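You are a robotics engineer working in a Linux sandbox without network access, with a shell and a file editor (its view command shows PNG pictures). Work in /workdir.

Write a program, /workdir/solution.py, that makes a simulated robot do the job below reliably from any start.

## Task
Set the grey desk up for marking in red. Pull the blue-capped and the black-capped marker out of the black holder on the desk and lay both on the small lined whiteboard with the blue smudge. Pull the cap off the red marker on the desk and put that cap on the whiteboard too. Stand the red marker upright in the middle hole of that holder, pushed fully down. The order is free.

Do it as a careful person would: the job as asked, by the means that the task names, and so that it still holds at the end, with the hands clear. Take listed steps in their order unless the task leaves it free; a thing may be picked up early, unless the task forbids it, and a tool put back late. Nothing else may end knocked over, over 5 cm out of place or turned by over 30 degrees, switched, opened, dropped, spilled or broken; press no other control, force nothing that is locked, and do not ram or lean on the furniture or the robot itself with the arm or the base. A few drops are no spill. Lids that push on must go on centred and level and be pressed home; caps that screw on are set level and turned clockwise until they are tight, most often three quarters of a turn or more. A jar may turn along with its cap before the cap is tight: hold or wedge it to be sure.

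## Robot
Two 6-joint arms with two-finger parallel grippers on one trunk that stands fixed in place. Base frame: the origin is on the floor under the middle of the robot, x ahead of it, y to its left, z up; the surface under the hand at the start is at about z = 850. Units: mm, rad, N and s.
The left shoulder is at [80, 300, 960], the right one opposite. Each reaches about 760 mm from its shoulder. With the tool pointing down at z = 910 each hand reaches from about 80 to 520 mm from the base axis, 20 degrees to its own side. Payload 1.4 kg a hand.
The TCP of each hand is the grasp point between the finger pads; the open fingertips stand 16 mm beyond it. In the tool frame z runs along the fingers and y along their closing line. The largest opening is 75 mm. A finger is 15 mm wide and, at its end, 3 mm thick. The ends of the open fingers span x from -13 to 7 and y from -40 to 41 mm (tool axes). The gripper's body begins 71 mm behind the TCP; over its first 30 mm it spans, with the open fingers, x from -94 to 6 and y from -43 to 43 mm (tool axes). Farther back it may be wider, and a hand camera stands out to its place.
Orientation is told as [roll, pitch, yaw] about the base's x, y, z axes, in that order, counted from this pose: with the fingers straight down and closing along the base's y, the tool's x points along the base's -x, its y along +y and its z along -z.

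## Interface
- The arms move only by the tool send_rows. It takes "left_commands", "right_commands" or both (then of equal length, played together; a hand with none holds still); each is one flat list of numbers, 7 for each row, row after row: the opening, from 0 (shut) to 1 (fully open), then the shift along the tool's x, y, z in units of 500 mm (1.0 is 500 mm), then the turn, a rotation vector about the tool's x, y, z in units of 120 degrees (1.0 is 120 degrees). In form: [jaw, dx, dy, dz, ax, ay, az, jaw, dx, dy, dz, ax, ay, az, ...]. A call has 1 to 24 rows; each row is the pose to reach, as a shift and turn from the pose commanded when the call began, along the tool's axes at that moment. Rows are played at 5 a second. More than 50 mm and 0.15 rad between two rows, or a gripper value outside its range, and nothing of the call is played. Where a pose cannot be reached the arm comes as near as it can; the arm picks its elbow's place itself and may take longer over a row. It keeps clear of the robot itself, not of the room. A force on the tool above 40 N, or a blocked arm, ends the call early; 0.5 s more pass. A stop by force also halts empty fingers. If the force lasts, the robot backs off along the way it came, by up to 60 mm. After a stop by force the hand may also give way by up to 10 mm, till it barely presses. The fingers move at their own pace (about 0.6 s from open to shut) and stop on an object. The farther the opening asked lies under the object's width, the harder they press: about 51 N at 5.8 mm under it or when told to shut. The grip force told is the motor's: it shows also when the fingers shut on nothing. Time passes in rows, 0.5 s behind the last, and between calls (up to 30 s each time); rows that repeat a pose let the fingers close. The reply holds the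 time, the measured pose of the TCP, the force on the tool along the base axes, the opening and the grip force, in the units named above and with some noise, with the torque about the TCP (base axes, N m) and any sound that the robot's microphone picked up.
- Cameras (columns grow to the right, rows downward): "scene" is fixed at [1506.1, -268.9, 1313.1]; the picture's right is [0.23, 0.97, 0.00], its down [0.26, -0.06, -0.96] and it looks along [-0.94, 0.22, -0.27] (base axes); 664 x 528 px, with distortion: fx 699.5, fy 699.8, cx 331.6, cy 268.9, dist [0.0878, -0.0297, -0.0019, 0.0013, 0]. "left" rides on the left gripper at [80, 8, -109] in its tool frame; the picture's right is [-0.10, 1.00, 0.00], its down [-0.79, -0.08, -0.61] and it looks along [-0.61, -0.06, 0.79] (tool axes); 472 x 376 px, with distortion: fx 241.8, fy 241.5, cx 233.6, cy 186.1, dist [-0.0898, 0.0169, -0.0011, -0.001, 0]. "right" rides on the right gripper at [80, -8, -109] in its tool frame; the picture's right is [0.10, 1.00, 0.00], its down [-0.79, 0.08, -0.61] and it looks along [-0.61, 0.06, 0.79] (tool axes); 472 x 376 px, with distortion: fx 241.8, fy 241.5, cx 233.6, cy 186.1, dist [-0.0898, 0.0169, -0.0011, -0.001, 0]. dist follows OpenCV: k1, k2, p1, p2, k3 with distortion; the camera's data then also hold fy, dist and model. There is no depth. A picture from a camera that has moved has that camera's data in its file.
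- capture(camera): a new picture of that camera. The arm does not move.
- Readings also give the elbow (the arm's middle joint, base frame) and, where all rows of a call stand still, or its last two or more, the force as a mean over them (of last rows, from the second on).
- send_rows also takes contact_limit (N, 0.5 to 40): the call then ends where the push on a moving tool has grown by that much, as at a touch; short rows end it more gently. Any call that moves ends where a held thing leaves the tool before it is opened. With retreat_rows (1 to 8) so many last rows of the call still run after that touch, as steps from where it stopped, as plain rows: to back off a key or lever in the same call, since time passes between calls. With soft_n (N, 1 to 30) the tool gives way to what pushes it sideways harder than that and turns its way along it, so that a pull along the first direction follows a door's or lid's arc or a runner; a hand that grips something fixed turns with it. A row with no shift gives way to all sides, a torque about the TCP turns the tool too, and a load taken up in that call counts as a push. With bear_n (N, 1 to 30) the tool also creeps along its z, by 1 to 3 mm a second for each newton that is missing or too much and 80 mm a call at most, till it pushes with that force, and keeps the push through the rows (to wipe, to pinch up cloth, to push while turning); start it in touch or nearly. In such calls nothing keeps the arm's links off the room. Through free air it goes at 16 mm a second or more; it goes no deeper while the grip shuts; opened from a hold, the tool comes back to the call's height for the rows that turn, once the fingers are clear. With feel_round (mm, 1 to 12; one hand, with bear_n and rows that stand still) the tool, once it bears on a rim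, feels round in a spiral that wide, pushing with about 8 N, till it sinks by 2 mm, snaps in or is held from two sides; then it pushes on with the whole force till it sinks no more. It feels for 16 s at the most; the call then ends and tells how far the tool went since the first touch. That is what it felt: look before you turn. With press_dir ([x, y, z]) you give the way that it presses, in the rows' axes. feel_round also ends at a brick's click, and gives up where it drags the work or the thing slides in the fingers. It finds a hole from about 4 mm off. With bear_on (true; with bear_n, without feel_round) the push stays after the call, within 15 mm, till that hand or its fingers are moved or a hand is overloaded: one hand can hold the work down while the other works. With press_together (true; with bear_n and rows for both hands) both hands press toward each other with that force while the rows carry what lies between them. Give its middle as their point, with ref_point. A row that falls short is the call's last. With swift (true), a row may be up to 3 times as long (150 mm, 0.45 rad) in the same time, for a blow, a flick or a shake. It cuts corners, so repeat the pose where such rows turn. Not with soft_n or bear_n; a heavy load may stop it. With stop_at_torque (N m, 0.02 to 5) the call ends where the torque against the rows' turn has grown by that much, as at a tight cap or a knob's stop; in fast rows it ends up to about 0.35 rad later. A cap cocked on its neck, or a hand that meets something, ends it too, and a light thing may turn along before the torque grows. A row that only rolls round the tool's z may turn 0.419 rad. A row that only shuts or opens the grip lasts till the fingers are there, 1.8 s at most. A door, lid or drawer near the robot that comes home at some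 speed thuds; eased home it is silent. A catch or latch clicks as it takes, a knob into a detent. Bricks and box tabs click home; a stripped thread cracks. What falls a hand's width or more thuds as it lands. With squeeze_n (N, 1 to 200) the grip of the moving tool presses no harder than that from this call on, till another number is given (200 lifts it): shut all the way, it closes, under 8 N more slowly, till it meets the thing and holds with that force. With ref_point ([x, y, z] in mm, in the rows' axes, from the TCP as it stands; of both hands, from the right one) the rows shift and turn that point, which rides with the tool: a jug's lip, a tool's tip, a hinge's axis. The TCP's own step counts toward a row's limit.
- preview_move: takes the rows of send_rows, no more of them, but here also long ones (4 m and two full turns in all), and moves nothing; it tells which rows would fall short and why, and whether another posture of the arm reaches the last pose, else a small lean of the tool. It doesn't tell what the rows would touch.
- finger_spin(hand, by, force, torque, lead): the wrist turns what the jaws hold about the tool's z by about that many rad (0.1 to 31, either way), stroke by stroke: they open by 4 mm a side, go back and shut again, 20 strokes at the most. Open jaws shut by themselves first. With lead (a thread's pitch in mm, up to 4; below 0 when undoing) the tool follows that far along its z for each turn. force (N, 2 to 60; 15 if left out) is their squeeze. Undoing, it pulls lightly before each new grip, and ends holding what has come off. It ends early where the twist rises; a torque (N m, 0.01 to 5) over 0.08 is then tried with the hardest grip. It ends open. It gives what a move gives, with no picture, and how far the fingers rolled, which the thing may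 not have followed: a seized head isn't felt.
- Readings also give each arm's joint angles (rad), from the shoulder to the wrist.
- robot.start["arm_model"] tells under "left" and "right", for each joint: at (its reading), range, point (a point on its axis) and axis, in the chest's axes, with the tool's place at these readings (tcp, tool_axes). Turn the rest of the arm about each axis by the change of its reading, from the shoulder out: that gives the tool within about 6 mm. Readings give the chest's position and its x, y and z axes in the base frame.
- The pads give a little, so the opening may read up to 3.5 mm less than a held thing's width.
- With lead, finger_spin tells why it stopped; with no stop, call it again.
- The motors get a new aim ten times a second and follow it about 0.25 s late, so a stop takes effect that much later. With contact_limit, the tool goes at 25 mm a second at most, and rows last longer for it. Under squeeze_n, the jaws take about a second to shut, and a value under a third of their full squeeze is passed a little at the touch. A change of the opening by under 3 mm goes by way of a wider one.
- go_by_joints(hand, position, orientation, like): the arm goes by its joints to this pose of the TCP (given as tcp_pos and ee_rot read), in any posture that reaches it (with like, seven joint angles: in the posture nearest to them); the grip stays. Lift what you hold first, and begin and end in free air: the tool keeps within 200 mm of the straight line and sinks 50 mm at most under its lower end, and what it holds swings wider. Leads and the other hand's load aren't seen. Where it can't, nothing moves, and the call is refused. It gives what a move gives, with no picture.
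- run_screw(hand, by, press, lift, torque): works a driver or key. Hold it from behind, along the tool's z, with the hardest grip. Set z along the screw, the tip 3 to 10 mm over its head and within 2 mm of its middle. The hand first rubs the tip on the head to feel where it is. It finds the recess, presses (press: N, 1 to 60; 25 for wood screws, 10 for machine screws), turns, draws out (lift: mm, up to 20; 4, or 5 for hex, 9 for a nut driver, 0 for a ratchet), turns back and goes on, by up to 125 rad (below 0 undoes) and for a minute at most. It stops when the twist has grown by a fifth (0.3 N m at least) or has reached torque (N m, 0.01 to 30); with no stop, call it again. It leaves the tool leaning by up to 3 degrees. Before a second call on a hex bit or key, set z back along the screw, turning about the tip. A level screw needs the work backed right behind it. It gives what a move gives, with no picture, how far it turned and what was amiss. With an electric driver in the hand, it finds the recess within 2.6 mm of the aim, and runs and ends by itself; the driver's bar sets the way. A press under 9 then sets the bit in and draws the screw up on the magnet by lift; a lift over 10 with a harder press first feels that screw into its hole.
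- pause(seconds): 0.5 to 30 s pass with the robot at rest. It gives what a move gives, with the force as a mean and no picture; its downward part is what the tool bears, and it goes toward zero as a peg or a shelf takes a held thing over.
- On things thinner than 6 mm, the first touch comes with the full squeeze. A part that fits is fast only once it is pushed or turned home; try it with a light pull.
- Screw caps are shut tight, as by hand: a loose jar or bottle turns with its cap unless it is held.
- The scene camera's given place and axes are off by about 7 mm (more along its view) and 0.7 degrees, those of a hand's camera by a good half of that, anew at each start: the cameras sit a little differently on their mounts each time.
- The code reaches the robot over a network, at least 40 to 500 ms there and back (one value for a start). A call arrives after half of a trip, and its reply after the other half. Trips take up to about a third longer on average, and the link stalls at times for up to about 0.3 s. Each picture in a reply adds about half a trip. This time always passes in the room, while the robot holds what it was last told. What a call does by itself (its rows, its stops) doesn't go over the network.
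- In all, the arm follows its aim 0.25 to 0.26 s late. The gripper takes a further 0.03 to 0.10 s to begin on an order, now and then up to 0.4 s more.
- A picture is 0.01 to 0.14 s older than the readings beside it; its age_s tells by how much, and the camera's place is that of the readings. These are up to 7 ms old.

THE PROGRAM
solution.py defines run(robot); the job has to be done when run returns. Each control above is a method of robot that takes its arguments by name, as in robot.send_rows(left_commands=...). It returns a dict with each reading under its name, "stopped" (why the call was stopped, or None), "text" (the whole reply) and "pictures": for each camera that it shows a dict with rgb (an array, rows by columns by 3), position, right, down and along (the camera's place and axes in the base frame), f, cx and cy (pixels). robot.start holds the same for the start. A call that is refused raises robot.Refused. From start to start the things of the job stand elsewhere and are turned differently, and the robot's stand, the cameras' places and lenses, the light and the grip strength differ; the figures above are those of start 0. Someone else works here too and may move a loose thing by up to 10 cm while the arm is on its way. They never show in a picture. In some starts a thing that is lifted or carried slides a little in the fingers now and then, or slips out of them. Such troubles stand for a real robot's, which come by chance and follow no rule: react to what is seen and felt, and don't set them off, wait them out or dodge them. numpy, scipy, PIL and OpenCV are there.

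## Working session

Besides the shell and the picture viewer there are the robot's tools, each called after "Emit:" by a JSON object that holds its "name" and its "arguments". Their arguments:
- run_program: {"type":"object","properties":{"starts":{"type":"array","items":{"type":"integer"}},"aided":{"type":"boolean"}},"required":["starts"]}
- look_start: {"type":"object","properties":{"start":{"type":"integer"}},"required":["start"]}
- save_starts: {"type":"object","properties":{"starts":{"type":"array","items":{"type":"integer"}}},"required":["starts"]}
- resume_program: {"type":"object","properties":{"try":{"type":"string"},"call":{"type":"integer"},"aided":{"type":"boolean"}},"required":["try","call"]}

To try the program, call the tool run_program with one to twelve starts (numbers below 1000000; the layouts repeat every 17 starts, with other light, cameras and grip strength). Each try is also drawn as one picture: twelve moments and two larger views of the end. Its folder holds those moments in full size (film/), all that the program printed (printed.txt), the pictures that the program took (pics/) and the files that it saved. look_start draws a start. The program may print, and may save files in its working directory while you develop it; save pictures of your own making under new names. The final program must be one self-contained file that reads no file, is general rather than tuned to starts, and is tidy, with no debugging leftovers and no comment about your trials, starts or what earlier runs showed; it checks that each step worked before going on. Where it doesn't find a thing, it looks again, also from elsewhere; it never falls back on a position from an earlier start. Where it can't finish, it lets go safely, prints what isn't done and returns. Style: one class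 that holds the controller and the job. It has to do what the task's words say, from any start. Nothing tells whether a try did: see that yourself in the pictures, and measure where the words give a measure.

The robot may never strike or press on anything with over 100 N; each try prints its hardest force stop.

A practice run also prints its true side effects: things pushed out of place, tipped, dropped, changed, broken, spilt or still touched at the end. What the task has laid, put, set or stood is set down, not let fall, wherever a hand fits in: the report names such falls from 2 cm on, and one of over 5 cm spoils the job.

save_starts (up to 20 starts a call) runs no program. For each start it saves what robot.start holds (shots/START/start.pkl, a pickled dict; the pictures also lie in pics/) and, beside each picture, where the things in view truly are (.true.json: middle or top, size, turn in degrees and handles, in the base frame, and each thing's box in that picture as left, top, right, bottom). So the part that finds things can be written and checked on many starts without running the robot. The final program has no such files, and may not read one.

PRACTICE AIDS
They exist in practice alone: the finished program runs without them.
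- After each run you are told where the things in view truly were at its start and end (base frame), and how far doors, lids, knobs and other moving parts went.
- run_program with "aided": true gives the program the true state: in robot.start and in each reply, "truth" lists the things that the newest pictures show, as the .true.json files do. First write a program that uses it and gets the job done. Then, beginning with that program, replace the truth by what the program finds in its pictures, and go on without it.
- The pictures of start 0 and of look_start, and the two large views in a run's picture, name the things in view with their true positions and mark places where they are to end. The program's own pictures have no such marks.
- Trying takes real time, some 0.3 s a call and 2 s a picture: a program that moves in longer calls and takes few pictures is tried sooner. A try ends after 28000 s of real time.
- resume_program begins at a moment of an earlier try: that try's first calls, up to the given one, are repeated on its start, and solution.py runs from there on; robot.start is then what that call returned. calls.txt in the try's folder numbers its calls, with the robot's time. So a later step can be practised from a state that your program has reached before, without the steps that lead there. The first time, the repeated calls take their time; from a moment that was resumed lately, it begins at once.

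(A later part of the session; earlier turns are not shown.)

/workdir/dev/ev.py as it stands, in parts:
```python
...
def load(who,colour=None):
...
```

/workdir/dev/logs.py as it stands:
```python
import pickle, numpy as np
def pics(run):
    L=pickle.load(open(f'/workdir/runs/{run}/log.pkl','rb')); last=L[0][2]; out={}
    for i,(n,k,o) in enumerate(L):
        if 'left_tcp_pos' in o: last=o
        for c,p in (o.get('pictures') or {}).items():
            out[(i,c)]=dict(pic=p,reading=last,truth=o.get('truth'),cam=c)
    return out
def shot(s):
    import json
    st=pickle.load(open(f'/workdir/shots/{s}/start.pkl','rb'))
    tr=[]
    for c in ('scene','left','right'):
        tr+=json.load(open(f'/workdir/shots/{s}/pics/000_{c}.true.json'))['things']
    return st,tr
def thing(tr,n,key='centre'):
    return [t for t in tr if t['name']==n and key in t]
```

```bash
cd /workdir/runs && awk '/FAULT \[105\]/{f=1} f' 021_start205/debug.txt | cut -c1-170 | grep -v "steer\|holder 0\|travel\|whiteboard 0" | grep -v "lying red 0.[0-6]" | head -120
```

```text
   FAULT [105] open red park 0 0.5
        T red marker [505.0, -130.0, 884.0] yaw -73.0 tilt 64
Could not lay cap on the whiteboard: red slipped out of the fingers.
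[105] ===== lay cap on the whiteboard
[108] grip cap 0.98 0.38 0.42 [1.35 0.38 7.29] [-1.   -0.   -0.07] was [1.99 0.   6.17] [-1.   -0.   -0.09] slid [0.92 0.36 8.18] [-1.   -0.   -0.07]
        T marker cap [504.0, 40.0, 894.0] yaw -51.0 tilt 85
[111] grip cap 0.98 0.49 0.56 [-0.13  0.42 10.57] [-1.   -0.   -0.02] was [1.35 0.   7.29] [-1.   -0.   -0.07] slid [-0.13  0.42 10.57] [-1.   -0.   -0.02]
        T marker cap [501.0, 43.0, 872.0] yaw -57.0 tilt 83
        T marker cap [500.0, 43.0, 869.0] yaw -57.0 tilt 83
        T marker cap [500.0, 44.0, 866.0] yaw -57.0 tilt 83
        T marker cap [501.0, 43.0, 864.0] yaw -56.0 tilt 83
        T marker cap [503.0, 42.0, 862.0] yaw -42.0 tilt 90
[118] ===== stand red in the middle hole
[120] standing red [-38.5   0.   38.5]
[124] lying red 0.84 0.55 [ 483.27 -136.45  863.83] [-0.96 -0.27 -0.04]
[124] lying red 0.75 0.88 [ 591.25 -118.16  918.52] [0.95 0.31 0.  ]
[126] standing red [-38.5   0.   38.5]
[128] lying red 0.81 0.48 [ 540.28 -103.09  859.12] [ 0.99 -0.15 -0.  ]
[128] standing red 0.36 [-33.72   2.63  -0.  ] [-38.5   0.   38.5]
[132] lying red 0.81 0.35 [ 541.8  -134.56  859.25] [0.86 0.51 0.  ]
[132] lying red 0.76 0.15 [ 614.01 -127.84  918.91] [1.   0.03 0.  ]
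[132] standing red 0.36 [-33.14   1.39  -0.  ] [-38.5   0.   38.5]
[134] lying red 0.82 0.58 [ 549.32 -116.89  860.56] [0.97 0.23 0.02]
[134] lying red 0.74 0.24 [ 559.9  -109.2   917.66] [0.92 0.4  0.  ]
[134] standing red 0.00 [  0.  -38.5 -30. ] 0.00 [  0.   0. -30.] -0.10 [  5.89 -22.48  -0.  ] [38.5]
[136] lying red 0.82 0.52 [ 493.28 -130.72  861.45] [-0.91 -0.41 -0.01]
[136] lying red 0.74 0.18 [554.23 -97.24 919.4 ] [0.39 0.92 0.  ]
[136] standing red 0.36 [-33.46   3.3   -0.  ] [-38.5   0.   38.5]
[139] lying red 0.75 0.53 [458.36  97.35 861.37] [-0.77  0.64 -0.02]
[139] lying red 0.74 0.13 [ 606.41 -104.67  918.88] [ 1.  -0.1  0. ]
[139] standing red 0.37 [ 19.94 -53.73   0.  ] [-38.5   0.   38.5]
[142] lying red 0.85 0.54 [ 492.14 -132.47  860.7 ] [-0.95 -0.31 -0.01]
[142] lying red 0.74 0.76 [ 596.61 -121.91  917.75] [0.96 0.29 0.  ]
[147] close_in red 0.76 0.17 [ 600.   -116.24  917.3 ] [0.97 0.26 0.  ] skew [ 0.01 -0.04  0.  ]
Could not stand red in the middle hole: red is not where it was seen.
[148] ===== stand red in the middle hole
[150] standing red [-38.5   0.   38.5]
[153] lying red 0.81 0.60 [ 536.42 -120.02  860.56] [0.98 0.19 0.01]
[153] standing red 0.36 [-33.72   2.52  -0.  ] [-38.5   0.   38.5]
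[157] lying red 0.80 0.39 [ 540.93 -134.1   859.55] [0.86 0.51 0.  ]
[157] lying red 0.76 0.15 [ 614.84 -127.26  918.61] [1.   0.03 0.  ]
[157] standing red 0.36 [-32.74   1.97  -0.  ] [-38.5   0.   38.5]
[159] lying red 0.83 0.63 [ 535.23 -120.32  851.78] [ 0.98  0.18 -0.06]
[159] lying red 0.71 0.27 [ 558.93 -112.14  918.25] [0.93 0.36 0.  ]
[161] standing red [-38.5   0.   38.5]
[163] lying red 0.84 0.54 [ 514.1  -128.89  863.41] [0.99 0.16 0.02]
[163] lying red 0.76 0.29 [ 588.76 -163.6   917.97] [ 0.85 -0.52  0.  ]
[163] standing red 0.00 [  0.  -38.5 -30. ] 0.36 [-33.39   1.46  -0.  ] [ 0.  38.5]
[166] lying red 0.80 0.47 [ 522.98 -156.77  860.81] [-0.98  0.21 -0.02]
[166] lying red 0.76 0.27 [ 589.83 -121.88  919.09] [ 0.97 -0.24  0.  ]
[166] standing red 0.00 [  0.   38.5 -30. ] 0.34 [-32.07   2.08  -0.  ] [-38.5   0. ]
[169] lying red 0.81 0.33 [ 541.46 -134.88  859.55] [0.86 0.52 0.  ]
[169] lying red 0.76 0.15 [ 613.58 -127.33  919.25] [ 1.    0.03 -0.  ]
[169] standing red 0.36 [-33.7    2.89  -0.  ] [-38.5   0.   38.5]
[171] lying red 0.85 0.61 [ 534.3  -120.77  852.62] [ 0.98  0.18 -0.06]
[171] lying red 0.74 0.25 [ 560.57 -107.43  917.12] [0.91 0.42 0.  ]
[176] close_in red 0.86 0.50 [ 530.02 -124.25  847.35] [ 0.99  0.14 -0.02] skew [ 0.18 -1.09 -0.01]
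[178] close_in red 0.85 0.44 [ 543.05 -124.75  846.94] [ 0.99  0.11 -0.03] skew [ 0.72 -2.79  0.5 ]
Could not stand red in the middle hole: red is not where it was seen.
[179] ===== stand red in the middle hole
[181] standing red [-38.5   0.   38.5]
[184] lying red 0.84 0.45 [ 501.28 -129.68  856.73] [-0.98 -0.2   0.02]
[184] lying red 0.76 0.13 [ 597.83 -127.21  917.1 ] [ 1.    0.04 -0.01]
[184] standing red 0.00 [  0.  -38.5 -30. ] 0.36 [-33.17   2.13  -0.  ] [ 0.  38.5]
[188] lying red 0.82 0.46 [ 489.3  -139.55  864.49] [-0.97  0.23 -0.03]
[188] lying red 0.76 0.19 [ 594.57 -101.61  918.81] [0.99 0.16 0.  ]
[188] standing red 0.00 [  0.   38.5 -30. ] 0.34 [-31.98   1.88  -0.  ] [-38.5   0. ]
[191] lying red 0.81 0.30 [ 542.08 -133.49  859.14] [ 0.87  0.49 -0.  ]
[191] lying red 0.76 0.17 [ 602.87 -114.56  918.9 ] [ 0.98  0.19 -0.  ]
[191] standing red 0.36 [-33.7    2.77  -0.  ] [-38.5   0.   38.5]
[193] lying red 0.81 0.56 [ 523.52 -124.55  856.01] [ 0.99  0.15 -0.02]
[193] lying red 0.71 0.26 [ 559.82 -114.76  918.04] [0.95 0.31 0.  ]
[193] standing red 0.00 [  0.  -38.5 -30. ] 0.00 [  0.   0. -30.] -0.10 [  5.89 -22.48  -0.  ] [38.5]
[195] lying red 0.81 0.51 [ 519.29 -128.6   868.12] [0.94 0.35 0.04]
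[195] lying red 0.73 0.17 [559.77 -84.02 918.16] [0.2  0.98 0.  ]
[195] standing red 0.36 [-33.42   3.36  -0.  ] [-38.5   0.   38.5]
[197] lying red 0.81 0.48 [ 503.46 -125.63  859.35] [-0.95 -0.32  0.  ]
[197] lying red 0.74 0.37 [ 597.67 -126.65  918.59] [0.97 0.23 0.  ]
[197] standing red 0.00 [  0.  -38.5 -30. ] 0.00 [  0.   0. -30.] 0.60 [-32.74   3.77  -0.  ] [38.5]
[200] lying red 0.74 0.52 [462.17 100.81 861.4 ] [-0.71  0.7  -0.02]
[200] lying red 0.74 0.10 [607.72 -90.86 917.6 ] [0.95 0.3  0.  ]
[200] standing red 0.34 [-33.55   2.01  -0.  ] [-38.5   0.   38.5]
[202] lying red 0.75 0.51 [553.43  97.84 859.18] [ 0.63  0.78 -0.  ]
[202] standing red 0.00 [  0.  -38.5 -30. ] 0.00 [  0.   0. -30.] -0.10 [  5.89 -22.48  -0.  ] [38.5]
[206] standing red 0.00 [  0.  -38.5 -30. ] 0.00 [  0.   0. -30.] 0.00 [  0.   38.5 -30. ] -0.10 [  5.89 -22.48  -0.  ] []
Could not stand red in the middle hole: red was not found.
[206] ===== stand red in the middle hole
[208] standing red [-38.5   0.   38.5]
[211] lying red 0.83 0.49 [ 500.65 -126.51  856.  ] [-0.98 -0.18  0.02]
[211] lying red 0.76 0.16 [ 595.5  -119.14  918.17] [ 0.99  0.13 -0.  ]
[211] standing red 0.00 [  0.  -38.5 -30. ] 0.36 [-32.72   3.13  -0.  ] [ 0.  38.5]
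[214] lying red 0.81 0.47 [ 489.57 -139.2   864.39] [-0.97  0.23 -0.03]
[214] lying red 0.76 0.33 [ 598.56 -140.9   917.39] [ 0.93 -0.37  0.  ]
[214] standing red 0.00 [  0.   38.5 -30. ] 0.34 [-32.61   2.34  -0.  ] [-38.5   0. ]
[217] lying red 0.81 0.31 [ 540.94 -135.08  859.35] [0.86 0.51 0.  ]
[217] lying red 0.76 0.16 [ 609.17 -119.08  918.61] [0.98 0.18 0.  ]
[217] standing red 0.36 [-33.72   2.85  -0.  ] [-38.5   0.   38.5]
[219] lying red 0.83 0.55 [ 522.95 -126.51  856.6 ] [ 0.99  0.14 -0.01]
[219] lying red 0.73 0.24 [ 558.58 -109.73  917.85] [0.92 0.4  0.  ]
[219] standing red 0.00 [  0.  -38.5 -30. ] 0.00 [  0.   0. -30.] -0.10 [  5.89 -22.48  -0.  ] [38.5]
[221] lying red 0.86 0.54 [ 525.37 -104.2   856.8 ] [-0.92 -0.39 -0.  ]
[221] lying red 0.74 0.21 [542.18 -88.96 918.26] [0.14 0.99 0.  ]
[221] standing red 0.36 [-33.72   3.23  -0.  ] [-38.5   0.   38.5]
[223] lying red 0.84 0.54 [ 489.61 -134.5   861.74] [-0.95 -0.3  -0.02]
[223] lying red 0.74 0.15 [574.17 -95.67 919.51] [0.68 0.74 0.01]
[223] standing red 0.00 [  0.  -38.5 -30. ] 0.00 [  0.   0. -30.] 0.62 [-33.72   1.99  -0.  ] [38.5]
[226] lying red 0.74 0.51 [461.76  99.89 861.06] [-0.73  0.68 -0.02]
[226] lying red 0.74 0.14 [602.44 -89.7  917.89] [0.97 0.24 0.  ]
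[226] standing red 0.34 [-32.36   1.35  -0.  ] [-38.5   0.   38.5]
[228] lying red 0.75 0.50 [554.03  96.19 859.07] [0.64 0.76 0.  ]
[228] standing red 0.00 [  0.  -38.5 -30. ] 0.00 [  0.   0. -30.] -0.10 [  5.89 -22.48  -0.  ] [38.5]
[232] standing red 0.00 [  0.  -38.5 -30. ] 0.00 [  0.   0. -30.] 0.00 [  0.   38.5 -30. ] -0.10 [  5.89 -22.48  -0.  ] []
Could not stand red in the middle hole: red was not found.
[232] ===== stand red in the middle hole
[234] standing red [-38.5   0.   38.5]
[237] lying red 0.86 0.50 [ 501.6  -127.03  855.65] [-0.98 -0.18  0.02]
[237] lying red 0.76 0.24 [ 613.51 -121.22  911.36] [ 1.    0.08 -0.02]
[237] standing red 0.00 [  0.  -38.5 -30. ] 0.36 [-33.26   1.82  -0.  ] [ 0.  38.5]
[240] lying red 0.79 0.41 [ 489.54 -139.4   863.62] [-0.97  0.24 -0.04]
[240] lying red 0.76 0.20 [ 590.29 -122.07  918.77] [ 0.97 -0.23  0.  ]
```

```bash
cd /workdir/runs && python3 - <<'E'
import pickle
L=pickle.load(open('021_start211/log.pkl','rb'))
for i in range(157,166):
    n,k,o=L[i]
    if 'right_finger_gap' in o: print(i,n,o['right_finger_gap'],o['right_grip_force'],o['right_tcp_pos'],o['stopped'])
E
echo ---204; awk '/FAULT \[134\]/{f=1} f' 021_start204/debug.txt | cut -c1-190 | head -52; cat ../dev/ed.py; cat ../dev/off.py | head -60; cat ../dev/sh.py
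```

```text
159 send_rows 2.3 58.2 [534.4, -83.7, 1010.4] None
162 send_rows 2.2 58.1 [456.0, -286.9, 1011.3] None
163 pause 2.2 58.6 [456.0, -286.9, 1011.4] None
165 send_rows 2.2 58.4 [455.8, -286.9, 1011.4] None
---204
   FAULT [134] cap lay travel 0 0.5
   !! [134] heard: thud, thud
        T marker cap [483.0, -26.0, 857.0] yaw 18.0 tilt 90
Could not lay cap on the whiteboard: cap slipped out of the fingers.
[135] steer left [403.98 122.57 934.54] err [-2.13 -0.25  0.62] 0.01
[135] ===== lay cap on the whiteboard
[136] whiteboard 0.89 [468.06 185.08 865.57] 87.92
[137] holder 0.89 [604.29 -83.18 922.9 ] -0.44
[140] travel left [ 354.7   144.83 1032.98] err [-0.8   2.6   1.12] route 0 63.71 140.21
[141] lying cap 0.97 0.73 [483.08 -23.04 858.74] [ 0.29 -0.96 -0.  ]
[141] lying cap 0.00 0.00 [ 612.59 -102.07  918.5 ] [-0.85  0.52  0.  ]
[143] travel left [458.36 -30.52 907.3 ] err [ 2.42 -4.51  2.17] route 0 29.59 94.42
[144] close_in red 1.00 0.82 [489.54 -33.4  857.89] [ 0.29 -0.96 -0.  ] skew [ 0.09  0.04 -0.01]
[145] steer left [479.7  -36.53 877.32] err [-2.97  2.44  0.79] 0.01
[146] close_in red 1.00 0.63 [491.75 -32.32 859.4 ] [ 0.31 -0.95 -0.01] skew [-0.75  2.42 -0.39]
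[147] steer left [484.43 -34.73 874.55] err [ 1.9  -6.41 12.82] 0.03
[148] steer left [484.43 -34.73 874.55] err [-2.   -1.    0.61] 0.01
[149] steer left [484.43 -34.73 874.55] err [-1.02 -0.92  1.52] 0.01
[151] steer left [484.17 -35.06 872.15] err [-0.7  0.9  3.5] 0.01
[152] steer left [484.17 -35.06 868.15] err [-1.59  1.3   6.05] 0.00
        T marker cap [471.0, -14.0, 857.0] yaw 13.0 tilt 87
   !! [155] stopped (left hand): the force on the tool passed its limit at 40 N (the readings are from after the stop); the commanded pose is now the measured one
[155] steer left [469.54 -37.92 904.8 ] err [  4.16  10.78 -30.1 ] 0.02
[156] whiteboard 0.88 [467.84 185.14 865.48] 87.91
[157] grip cap 0.98 0.64 0.67 [-0.71  0.78 12.59] [-1.   -0.01  0.08] was [ 0.  0. 10.] [-1. -0. -0.] slid [-0.77  0.86 12.55] [-0.99 -0.    0.11]
        T marker cap [443.0, 65.0, 963.0] yaw 9.0 tilt 93
        T marker cap [406.0, 110.0, 902.0] yaw 6.0 tilt 96
[159] travel left [404.37 114.14 908.98] err [ 4.25 -4.65  8.24] route 61 1.60 67.74
[160] whiteboard 0.88 [468.04 185.08 865.56] 87.92
[161] grip cap 0.98 0.81 0.81 [-0.78  0.76 12.97] [-1.   -0.    0.09] was [-0.71  0.   12.59] [-1.   -0.    0.08] slid [-1.12  0.76 13.57] [-1.   -0.    0.08]
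        T marker cap [403.0, 130.0, 872.0] yaw 4.0 tilt 95
[162] steer left [405.15 129.2  888.35] err [ 1.02  0.04 -1.54] 0.01
        T marker cap [403.0, 131.0, 868.0] yaw 5.0 tilt 95
[163] steer left [406.18 129.24 882.81] err [-0.04  1.25  0.2 ] 0.03
        T marker cap [403.0, 132.0, 866.0] yaw 4.0 tilt 95
[164] steer left [406.18 129.24 878.81] err [-0.99  0.21  1.89] 0.00
        T marker cap [402.0, 131.0, 863.0] yaw 4.0 tilt 95
[165] steer left [406.18 129.24 874.81] err [-0.92  1.16  3.1 ] 0.00
[166] steer left [406.18 129.24 870.81] err [-1.27  0.22  6.68] 0.00
[168] steer left [405.62 132.17 910.14] err [-2.99  1.68  2.42] 0.01
[168] ===== stand red in the middle hole
[169] grip red 0.98 0.67 0.63 [ 3.43  0.16 13.7 ] [-0.96  0.   -0.27] was [ 3.19 -0.   14.02] [-0.97  0.   -0.25] slid [ 3.49  0.08 13.66] [-0.96  0.   -0.27]
[170] holder 0.89 [604.26 -83.18 922.89] -0.44
[171] travel left [440. 300. 980.] err [ 2.18 -1.03  1.92] route 0 40.46 157.00
        T red marker [605.0, -85.0, 1013.0] yaw -103.0 tilt 3
[172] travel right [ 593.02  -88.18 1029.94] err [ 0.24  2.13 -2.9 ] route 0 45.37 35.24
[174] travel left [ 508.12   26.74 1034.27] err [-2.99  2.19 -0.46] route 0 97.17 47.52
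[175] holder 0.89 [603.96 -83.2  922.75] -0.44
[176] holder 0.92 [602.99 -83.89 913.19] -0.43
[176] sight 2 [1.   0.99] 0.60 tail [ 3.61 -5.75 35.11] axis [0.06 0.03 1.  ] c66 [  7.36  -3.62 100.97]
        T red marker [598.0, -82.0, 994.0] yaw -103.0 tilt 1
[177] steer right [ 585.38  -82.5  1008.38] err [-0.03 -0.36 -1.19] 0.02
s=open('/workdir/dev/core.py').read()
def rep(a,b,n=1):
    global s
    assert s.count(a)==n,(a,s.count(a))
    s=s.replace(a,b)
def between(a,b,new):
    """replaces from the start of a up to (not including) b"""
    global s
    assert s.count(a)==1,(a,s.count(a))
    i=s.index(a); j=s.index(b,i+len(a)); s=s[:i]+new+s[j:]
def save(): open('/workdir/dev/core.py','w').write(s)
import sys, pickle, json, numpy as np, importlib.util, cv2
src=open('/workdir/dev/core.py').read()+open('/workdir/dev/tail.py').read()
exec(compile(src,'/workdir/solution.py','exec'))
from logs import *
class Fake:
    Refused=type('Refused',(Exception,),{}); replay=True
    def __init__(s,st): s.start=st
def setup(s):
    st,tr=shot(s); D=DeskSetter(Fake(st))
    h=np.array(thing(tr,'desk marker holder')[0]['centre'])
    D.holder=(np.array([h[0],h[1]-11.5,HOLDER_TOP]),np.eye(3))
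    b=thing(tr,'lap whiteboard')[0]; D.board=(np.r_[b['centre'][:2],BOARD_TOP],facing(UP,direction(b['yaw'])))
    for hd in OTHER: D.mount[hd]=(np.array([80,8*(1 if hd=='left' else -1),-109.]),np.eye(3))
    return D,tr
def sheet(ims,cols,out='/tmp/a.png'):
    h=max(i.shape[0] for i in ims); w=max(i.shape[1] for i in ims)
    M=np.zeros(((len(ims)+cols-1)//cols*h,cols*w,3),np.uint8)
    for k,i in enumerate(ims): M[k//cols*h:k//cols*h+i.shape[0],k%cols*w:k%cols*w+i.shape[1]]=i
    cv2.imwrite(out,M[...,::-1])
def label(im,t): cv2.putText(im,t,(3,14),0,0.45,(255,0,255),1); return im
"""sh.py START calls [scale] [cols]: shows the pictures of these calls"""
import sys,glob,pickle,cv2,numpy as np
a=sys.argv[1]; run=sorted(glob.glob('/workdir/runs/*_start%s'%a))[-1] if '_' not in a else '/workdir/runs/'+a
L=pickle.load(open(run+'/log.pkl','rb')); S=float(sys.argv[3]) if len(sys.argv)>3 else 1; cols=int(sys.argv[4]) if len(sys.argv)>4 else 3
ims=[]
for n in map(int,sys.argv[2].split(',')):
    for c,p in L[n][2]['pictures'].items():
        im=cv2.resize(p['rgb'],(int(472*S),int(376*S)),interpolation=cv2.INTER_AREA if S<1.4 else cv2.INTER_CUBIC); cv2.putText(im,'%d %s'%(n,c),(3,14),0,0.5,(255,0,255),1); ims.append(im)
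h,w=ims[0].shape[:2]; M=np.zeros(((len(ims)+cols-1)//cols*h,cols*w,3),np.uint8)
for k,i in enumerate(ims): M[k//cols*h:k//cols*h+h,k%cols*w:k%cols*w+w]=i
cv2.imwrite('/tmp/a.png',M[...,::-1])
```

```bash
cd /workdir/runs && python3 - <<'E'
import pickle, numpy as np
L=pickle.load(open('021_start204/log.pkl','rb'))
for i in range(143,160):
    n,k,o=L[i]
    if 'left_finger_gap' in o: print(i,n,len(k.get('left_commands',[]))//7,o['t'],o['left_finger_gap'],o['left_tcp_pos'],o['left_ee_rot'],o['left_wrist_force'],o['left_joint angles'],o['left_elbow'],o['stopped'])
print(L[154][2]['text']); print(L[155][2]['text'])
E
ls 021_start204/film; cd ../dev; python3 sh.py 204 144,146,156,157 1 2
```

```text
143 send_rows 14 198.1 30.6 [448.4, -48.0, 913.5] [0.51, -0.145, -1.222] [-6.0, 9.6, -2.6] [0.892, 0.96, 0.0, 0.763, 1.11, 2.005, -0.36] [208.3, 116.9, 1110.1] None
145 send_rows 3 199.6 30.6 [464.7, -46.7, 881.6] [0.503, -0.103, -1.225] [-4.9, 6.3, -1.8] [0.869, 1.079, 0.0, 0.663, 1.117, 2.005, -0.393] [224.0, 105.3, 1084.7] None
147 send_rows 4 201.4 30.6 [474.6, -53.8, 891.7] [0.489, -0.141, -1.227] [-9.6, 9.3, 1.1] [0.855, 1.15, 0.0, 0.48, 1.197, 1.974, -0.4] [232.5, 103.7, 1069.1] None
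148 send_rows 1 202.2 30.5 [470.8, -48.4, 878.7] [0.462, -0.103, -1.224] [3.4, -8.2, 7.0] [0.852, 1.169, 0.0, 0.485, 1.215, 1.963, -0.401] [234.9, 102.9, 1062.2] None
149 send_rows 1 203.0 30.6 [471.8, -48.3, 879.7] [0.464, -0.109, -1.22] [3.7, -10.3, 4.4] [0.85, 1.169, 0.0, 0.482, 1.215, 1.963, -0.4] [235.8, 103.5, 1063.8] None
150 send_rows 2 204.3 21.4 [472.6, -47.7, 879.8] [0.463, -0.11, -1.218] [-0.2, -2.6, 2.9] [0.846, 1.169, 0.0, 0.478, 1.215, 1.96, -0.4] [235.3, 105.9, 1063.3] None
151 send_rows 2 205.3 21.5 [471.9, -46.8, 879.3] [0.463, -0.11, -1.218] [3.5, -8.1, 8.0] [0.846, 1.161, 0.0, 0.501, 1.204, 1.96, -0.4] [232.2, 102.4, 1065.7] None
152 send_rows 3 206.7 21.5 [471.0, -46.4, 877.8] [0.461, -0.108, -1.218] [-2.7, -3.5, 7.2] [0.848, 1.147, 0.0, 0.531, 1.189, 1.96, -0.4] [231.5, 105.2, 1066.9] None
153 send_rows 2 208.0 11.8 [472.4, -45.7, 876.9] [0.471, -0.106, -1.218] [-5.6, 2.3, 5.9] [0.848, 1.14, 0.0, 0.553, 1.169, 1.97, -0.401] [232.4, 105.4, 1070.9] None
154 send_rows 6 209.9 11.8 [466.8, -47.5, 893.4] [0.478, -0.103, -1.204] [-17.5, 21.7, -3.1] [0.86, 1.19, 0.0, 0.387, 1.299, 1.984, -0.375] [234.2, 97.8, 1058.2] None
155 pause 0 210.8 11.8 [461.8, -39.7, 876.8] [0.462, -0.044, -1.203] [-2.2, 3.7, -1.2] [0.859, 1.21, 0.0, 0.414, 1.312, 1.99, -0.377] [236.5, 98.3, 1052.3] stopped (left hand): the force on the tool passed its limit at 40 N (the readings are from after the stop); the commanded pose is now the measured one
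158 send_rows 24 217.4 11.8 [435.6, 54.6, 985.6] [0.253, -0.133, -1.429] [7.3, -7.2, 3.6] [0.681, 0.585, 0.0, 1.058, 1.23, 1.667, -0.745] [186.3, 196.8, 1180.9] None
159 send_rows 13 220.6 11.8 [401.8, 100.2, 921.9] [0.082, -0.169, -1.51] [3.9, -2.9, 1.7] [0.581, 0.436, 0.0, 1.508, 1.03, 1.485, -0.915] [171.6, 226.7, 1199.4] None
t: 209.9
left_tcp_pos: [466.8, -47.5, 893.4]
left_ee_rot: [0.478, -0.103, -1.204]
left_wrist_force: [-17.5, 21.7, -3.1]
left_ft_torque: [-0.26, -0.17, -0.06]
left_finger_gap: 11.8
left_grip_force: 51.3
left_joint angles: [0.86, 1.19, 0.0, 0.387, 1.299, 1.984, -0.375]
left_elbow: [234.2, 97.8, 1058.2]
right_tcp_pos: [434.6, -299.1, 987.6]
right_ee_rot: [-0.145, -0.993, 0.096]
right_wrist_force: [2.4, -0.3, 0.6]
right_ft_torque: [-0.02, 0.09, 0.03]
right_finger_gap: 9.5
right_grip_force: 50.9
right_joint angles: [0.052, -0.258, 0.0, 2.313, 0.091, 1.679, -0.024]
right_elbow: [10.7, -302.6, 1212.2]
left joints allow a turn about the tool's z of: [1.571, -0.349]
chest position: [0.1, -0.1, 960.0]
chest axes: [[1.0, 0.0, 0.0], [0.0, 1.0, 0.0], [0.0, 0.0, 1.0]]
t: 210.8
left_tcp_pos: [461.8, -39.7, 876.8]
left_ee_rot: [0.462, -0.044, -1.203]
left_wrist_force: [-2.2, 3.7, -1.2]
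left_mean force: [-22.15, 27.7, -6.32]
left_ft_torque: [-0.04, 0.08, -0.02]
left_finger_gap: 11.8
left_grip_force: 50.9
left_joint angles: [0.859, 1.21, 0.0, 0.414, 1.312, 1.99, -0.377]
left_elbow: [236.5, 98.3, 1052.3]
right_tcp_pos: [434.6, -298.6, 987.4]
right_ee_rot: [-0.145, -0.993, 0.098]
right_wrist_force: [-0.8, 0.9, 0.4]
right_mean force: [2.47, 0.58, 0.09]
right_ft_torque: [0.01, -0.02, 0.0]
right_finger_gap: 9.5
right_grip_force: 50.8
right_joint angles: [0.054, -0.258, 0.0, 2.313, 0.091, 1.679, -0.024]
right_elbow: [15.1, -302.3, 1215.3]
chest position: [0.1, -0.1, 960.0]
chest axes: [[1.0, 0.0, 0.0], [0.0, 1.0, 0.0], [0.0, 0.0, 1.0]]
stops so far: 1, the hardest at 40 N
stopped (left hand): the force on the tool passed its limit at 40 N (the readings are from after the stop); the commanded pose is now the measured one
00_0s.png
01_18s.png
02_30s.png
03_55s.png
04_94s.png
05_112s.png
06_155s.png
07_187s.png
08_211s.png
09_243s.png
10_259s.png
11_278s.png
```

View /tmp/a.png

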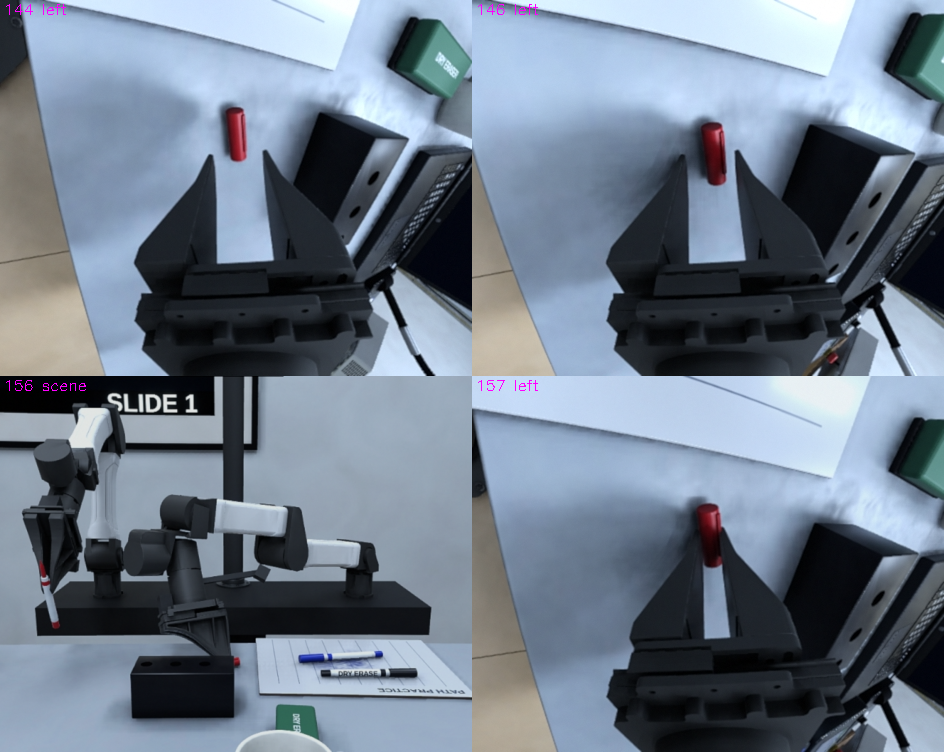

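```bash
cd /workdir/dev && cat p28.py; echo ----; cat p27.py; ls /workdir/runs | grep "^019"; grep -l "tilt [3-7][0-9]$" /workdir/runs/01[89]*/debug.txt | head; for f in /workdir/runs/01[89]*/debug.txt; do grep -A1 FAULT $f | grep -H --label=$f "tilt [2-7][0-9]$"; done
```

```text
from p27 import *
for run,th,capped in (('019_start166','blue',1),('019_start160','black',1),('019_start155','black',1),('019_start154','red',0),('018_start143','black',1)):
    D,L,txt=state('/workdir/runs/'+run); D.capped=capped; print(run)
    ns=sorted({int(n) for n in re.findall(r'\[(\d+)\] lying %s'%th,txt)})[:7]
    for n in ns:
        DEBUG.n=n; D.standing={}; out=DEBUG.out
        import io; DEBUG.out=io.StringIO(); r=D.see_standing(view_at(D,L,n),th,True); t=DEBUG.out.getvalue().split('\n'); DEBUG.out=out
        print('  ',r,[l for l in t if 'standing' in l])
----
"""p27.py RUN thing capped calls: see_lying on logged pictures, with the wrist of the log"""
from off import *
import re,glob
def state(run):
    L=pickle.load(open(run+'/log.pkl','rb')); txt=open(run+'/debug.txt').read()
    D=DeskSetter(Fake(L[0][2])); out=DEBUG.out; DEBUG.out=open('/dev/null','w')
    for h in OTHER:
        D.calibrate_camera(h); w=re.findall(r'wrist %s \[(.*?)\]'%h,txt)[-1]
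        D.arms[h]=make_arm(L[0][2],h,np.radians([float(x) for x in w.split()[:3]])); D.tilt[h]=1.5
    DEBUG.out=out
    h=np.array([float(x) for x in re.findall(r'\] holder 0\.[4-9]\d \[(.*?)\]',txt)[14].split()]); D.holder=(np.r_[h[:2],HOLDER_TOP],np.eye(3))
    return D,L,txt
def view_at(D,L,n):
    cam=L[n][1]['camera']; D.take_reading(L[n-1][2] if 'left_tcp_pos' in L[n-1][2] else D.reading); D.robot.capture=lambda **k:L[n][2]
    return D.look(cam)
if __name__=='__main__':
    D,L,txt=state('/workdir/runs/'+sys.argv[1]); D.capped=sys.argv[3]=='1'
    for n in map(int,sys.argv[4].split(',')):
        DEBUG.n=n; D.see_lying(view_at(D,L,n),sys.argv[2],D.holder[0]-[30,0,0],(180,240))
019_start153
019_start154
019_start155
019_start157
019_start158
019_start159
019_start160
019_start161
019_start162
019_start166
/workdir/runs/018_start138/debug.txt
/workdir/runs/018_start142/debug.txt
/workdir/runs/018_start144/debug.txt
/workdir/runs/019_start154/debug.txt
/workdir/runs/019_start155/debug.txt
/workdir/runs/019_start159/debug.txt
/workdir/runs/019_start154/debug.txt:        T red marker [507.0, -127.0, 885.0] yaw 144.0 tilt 62
```

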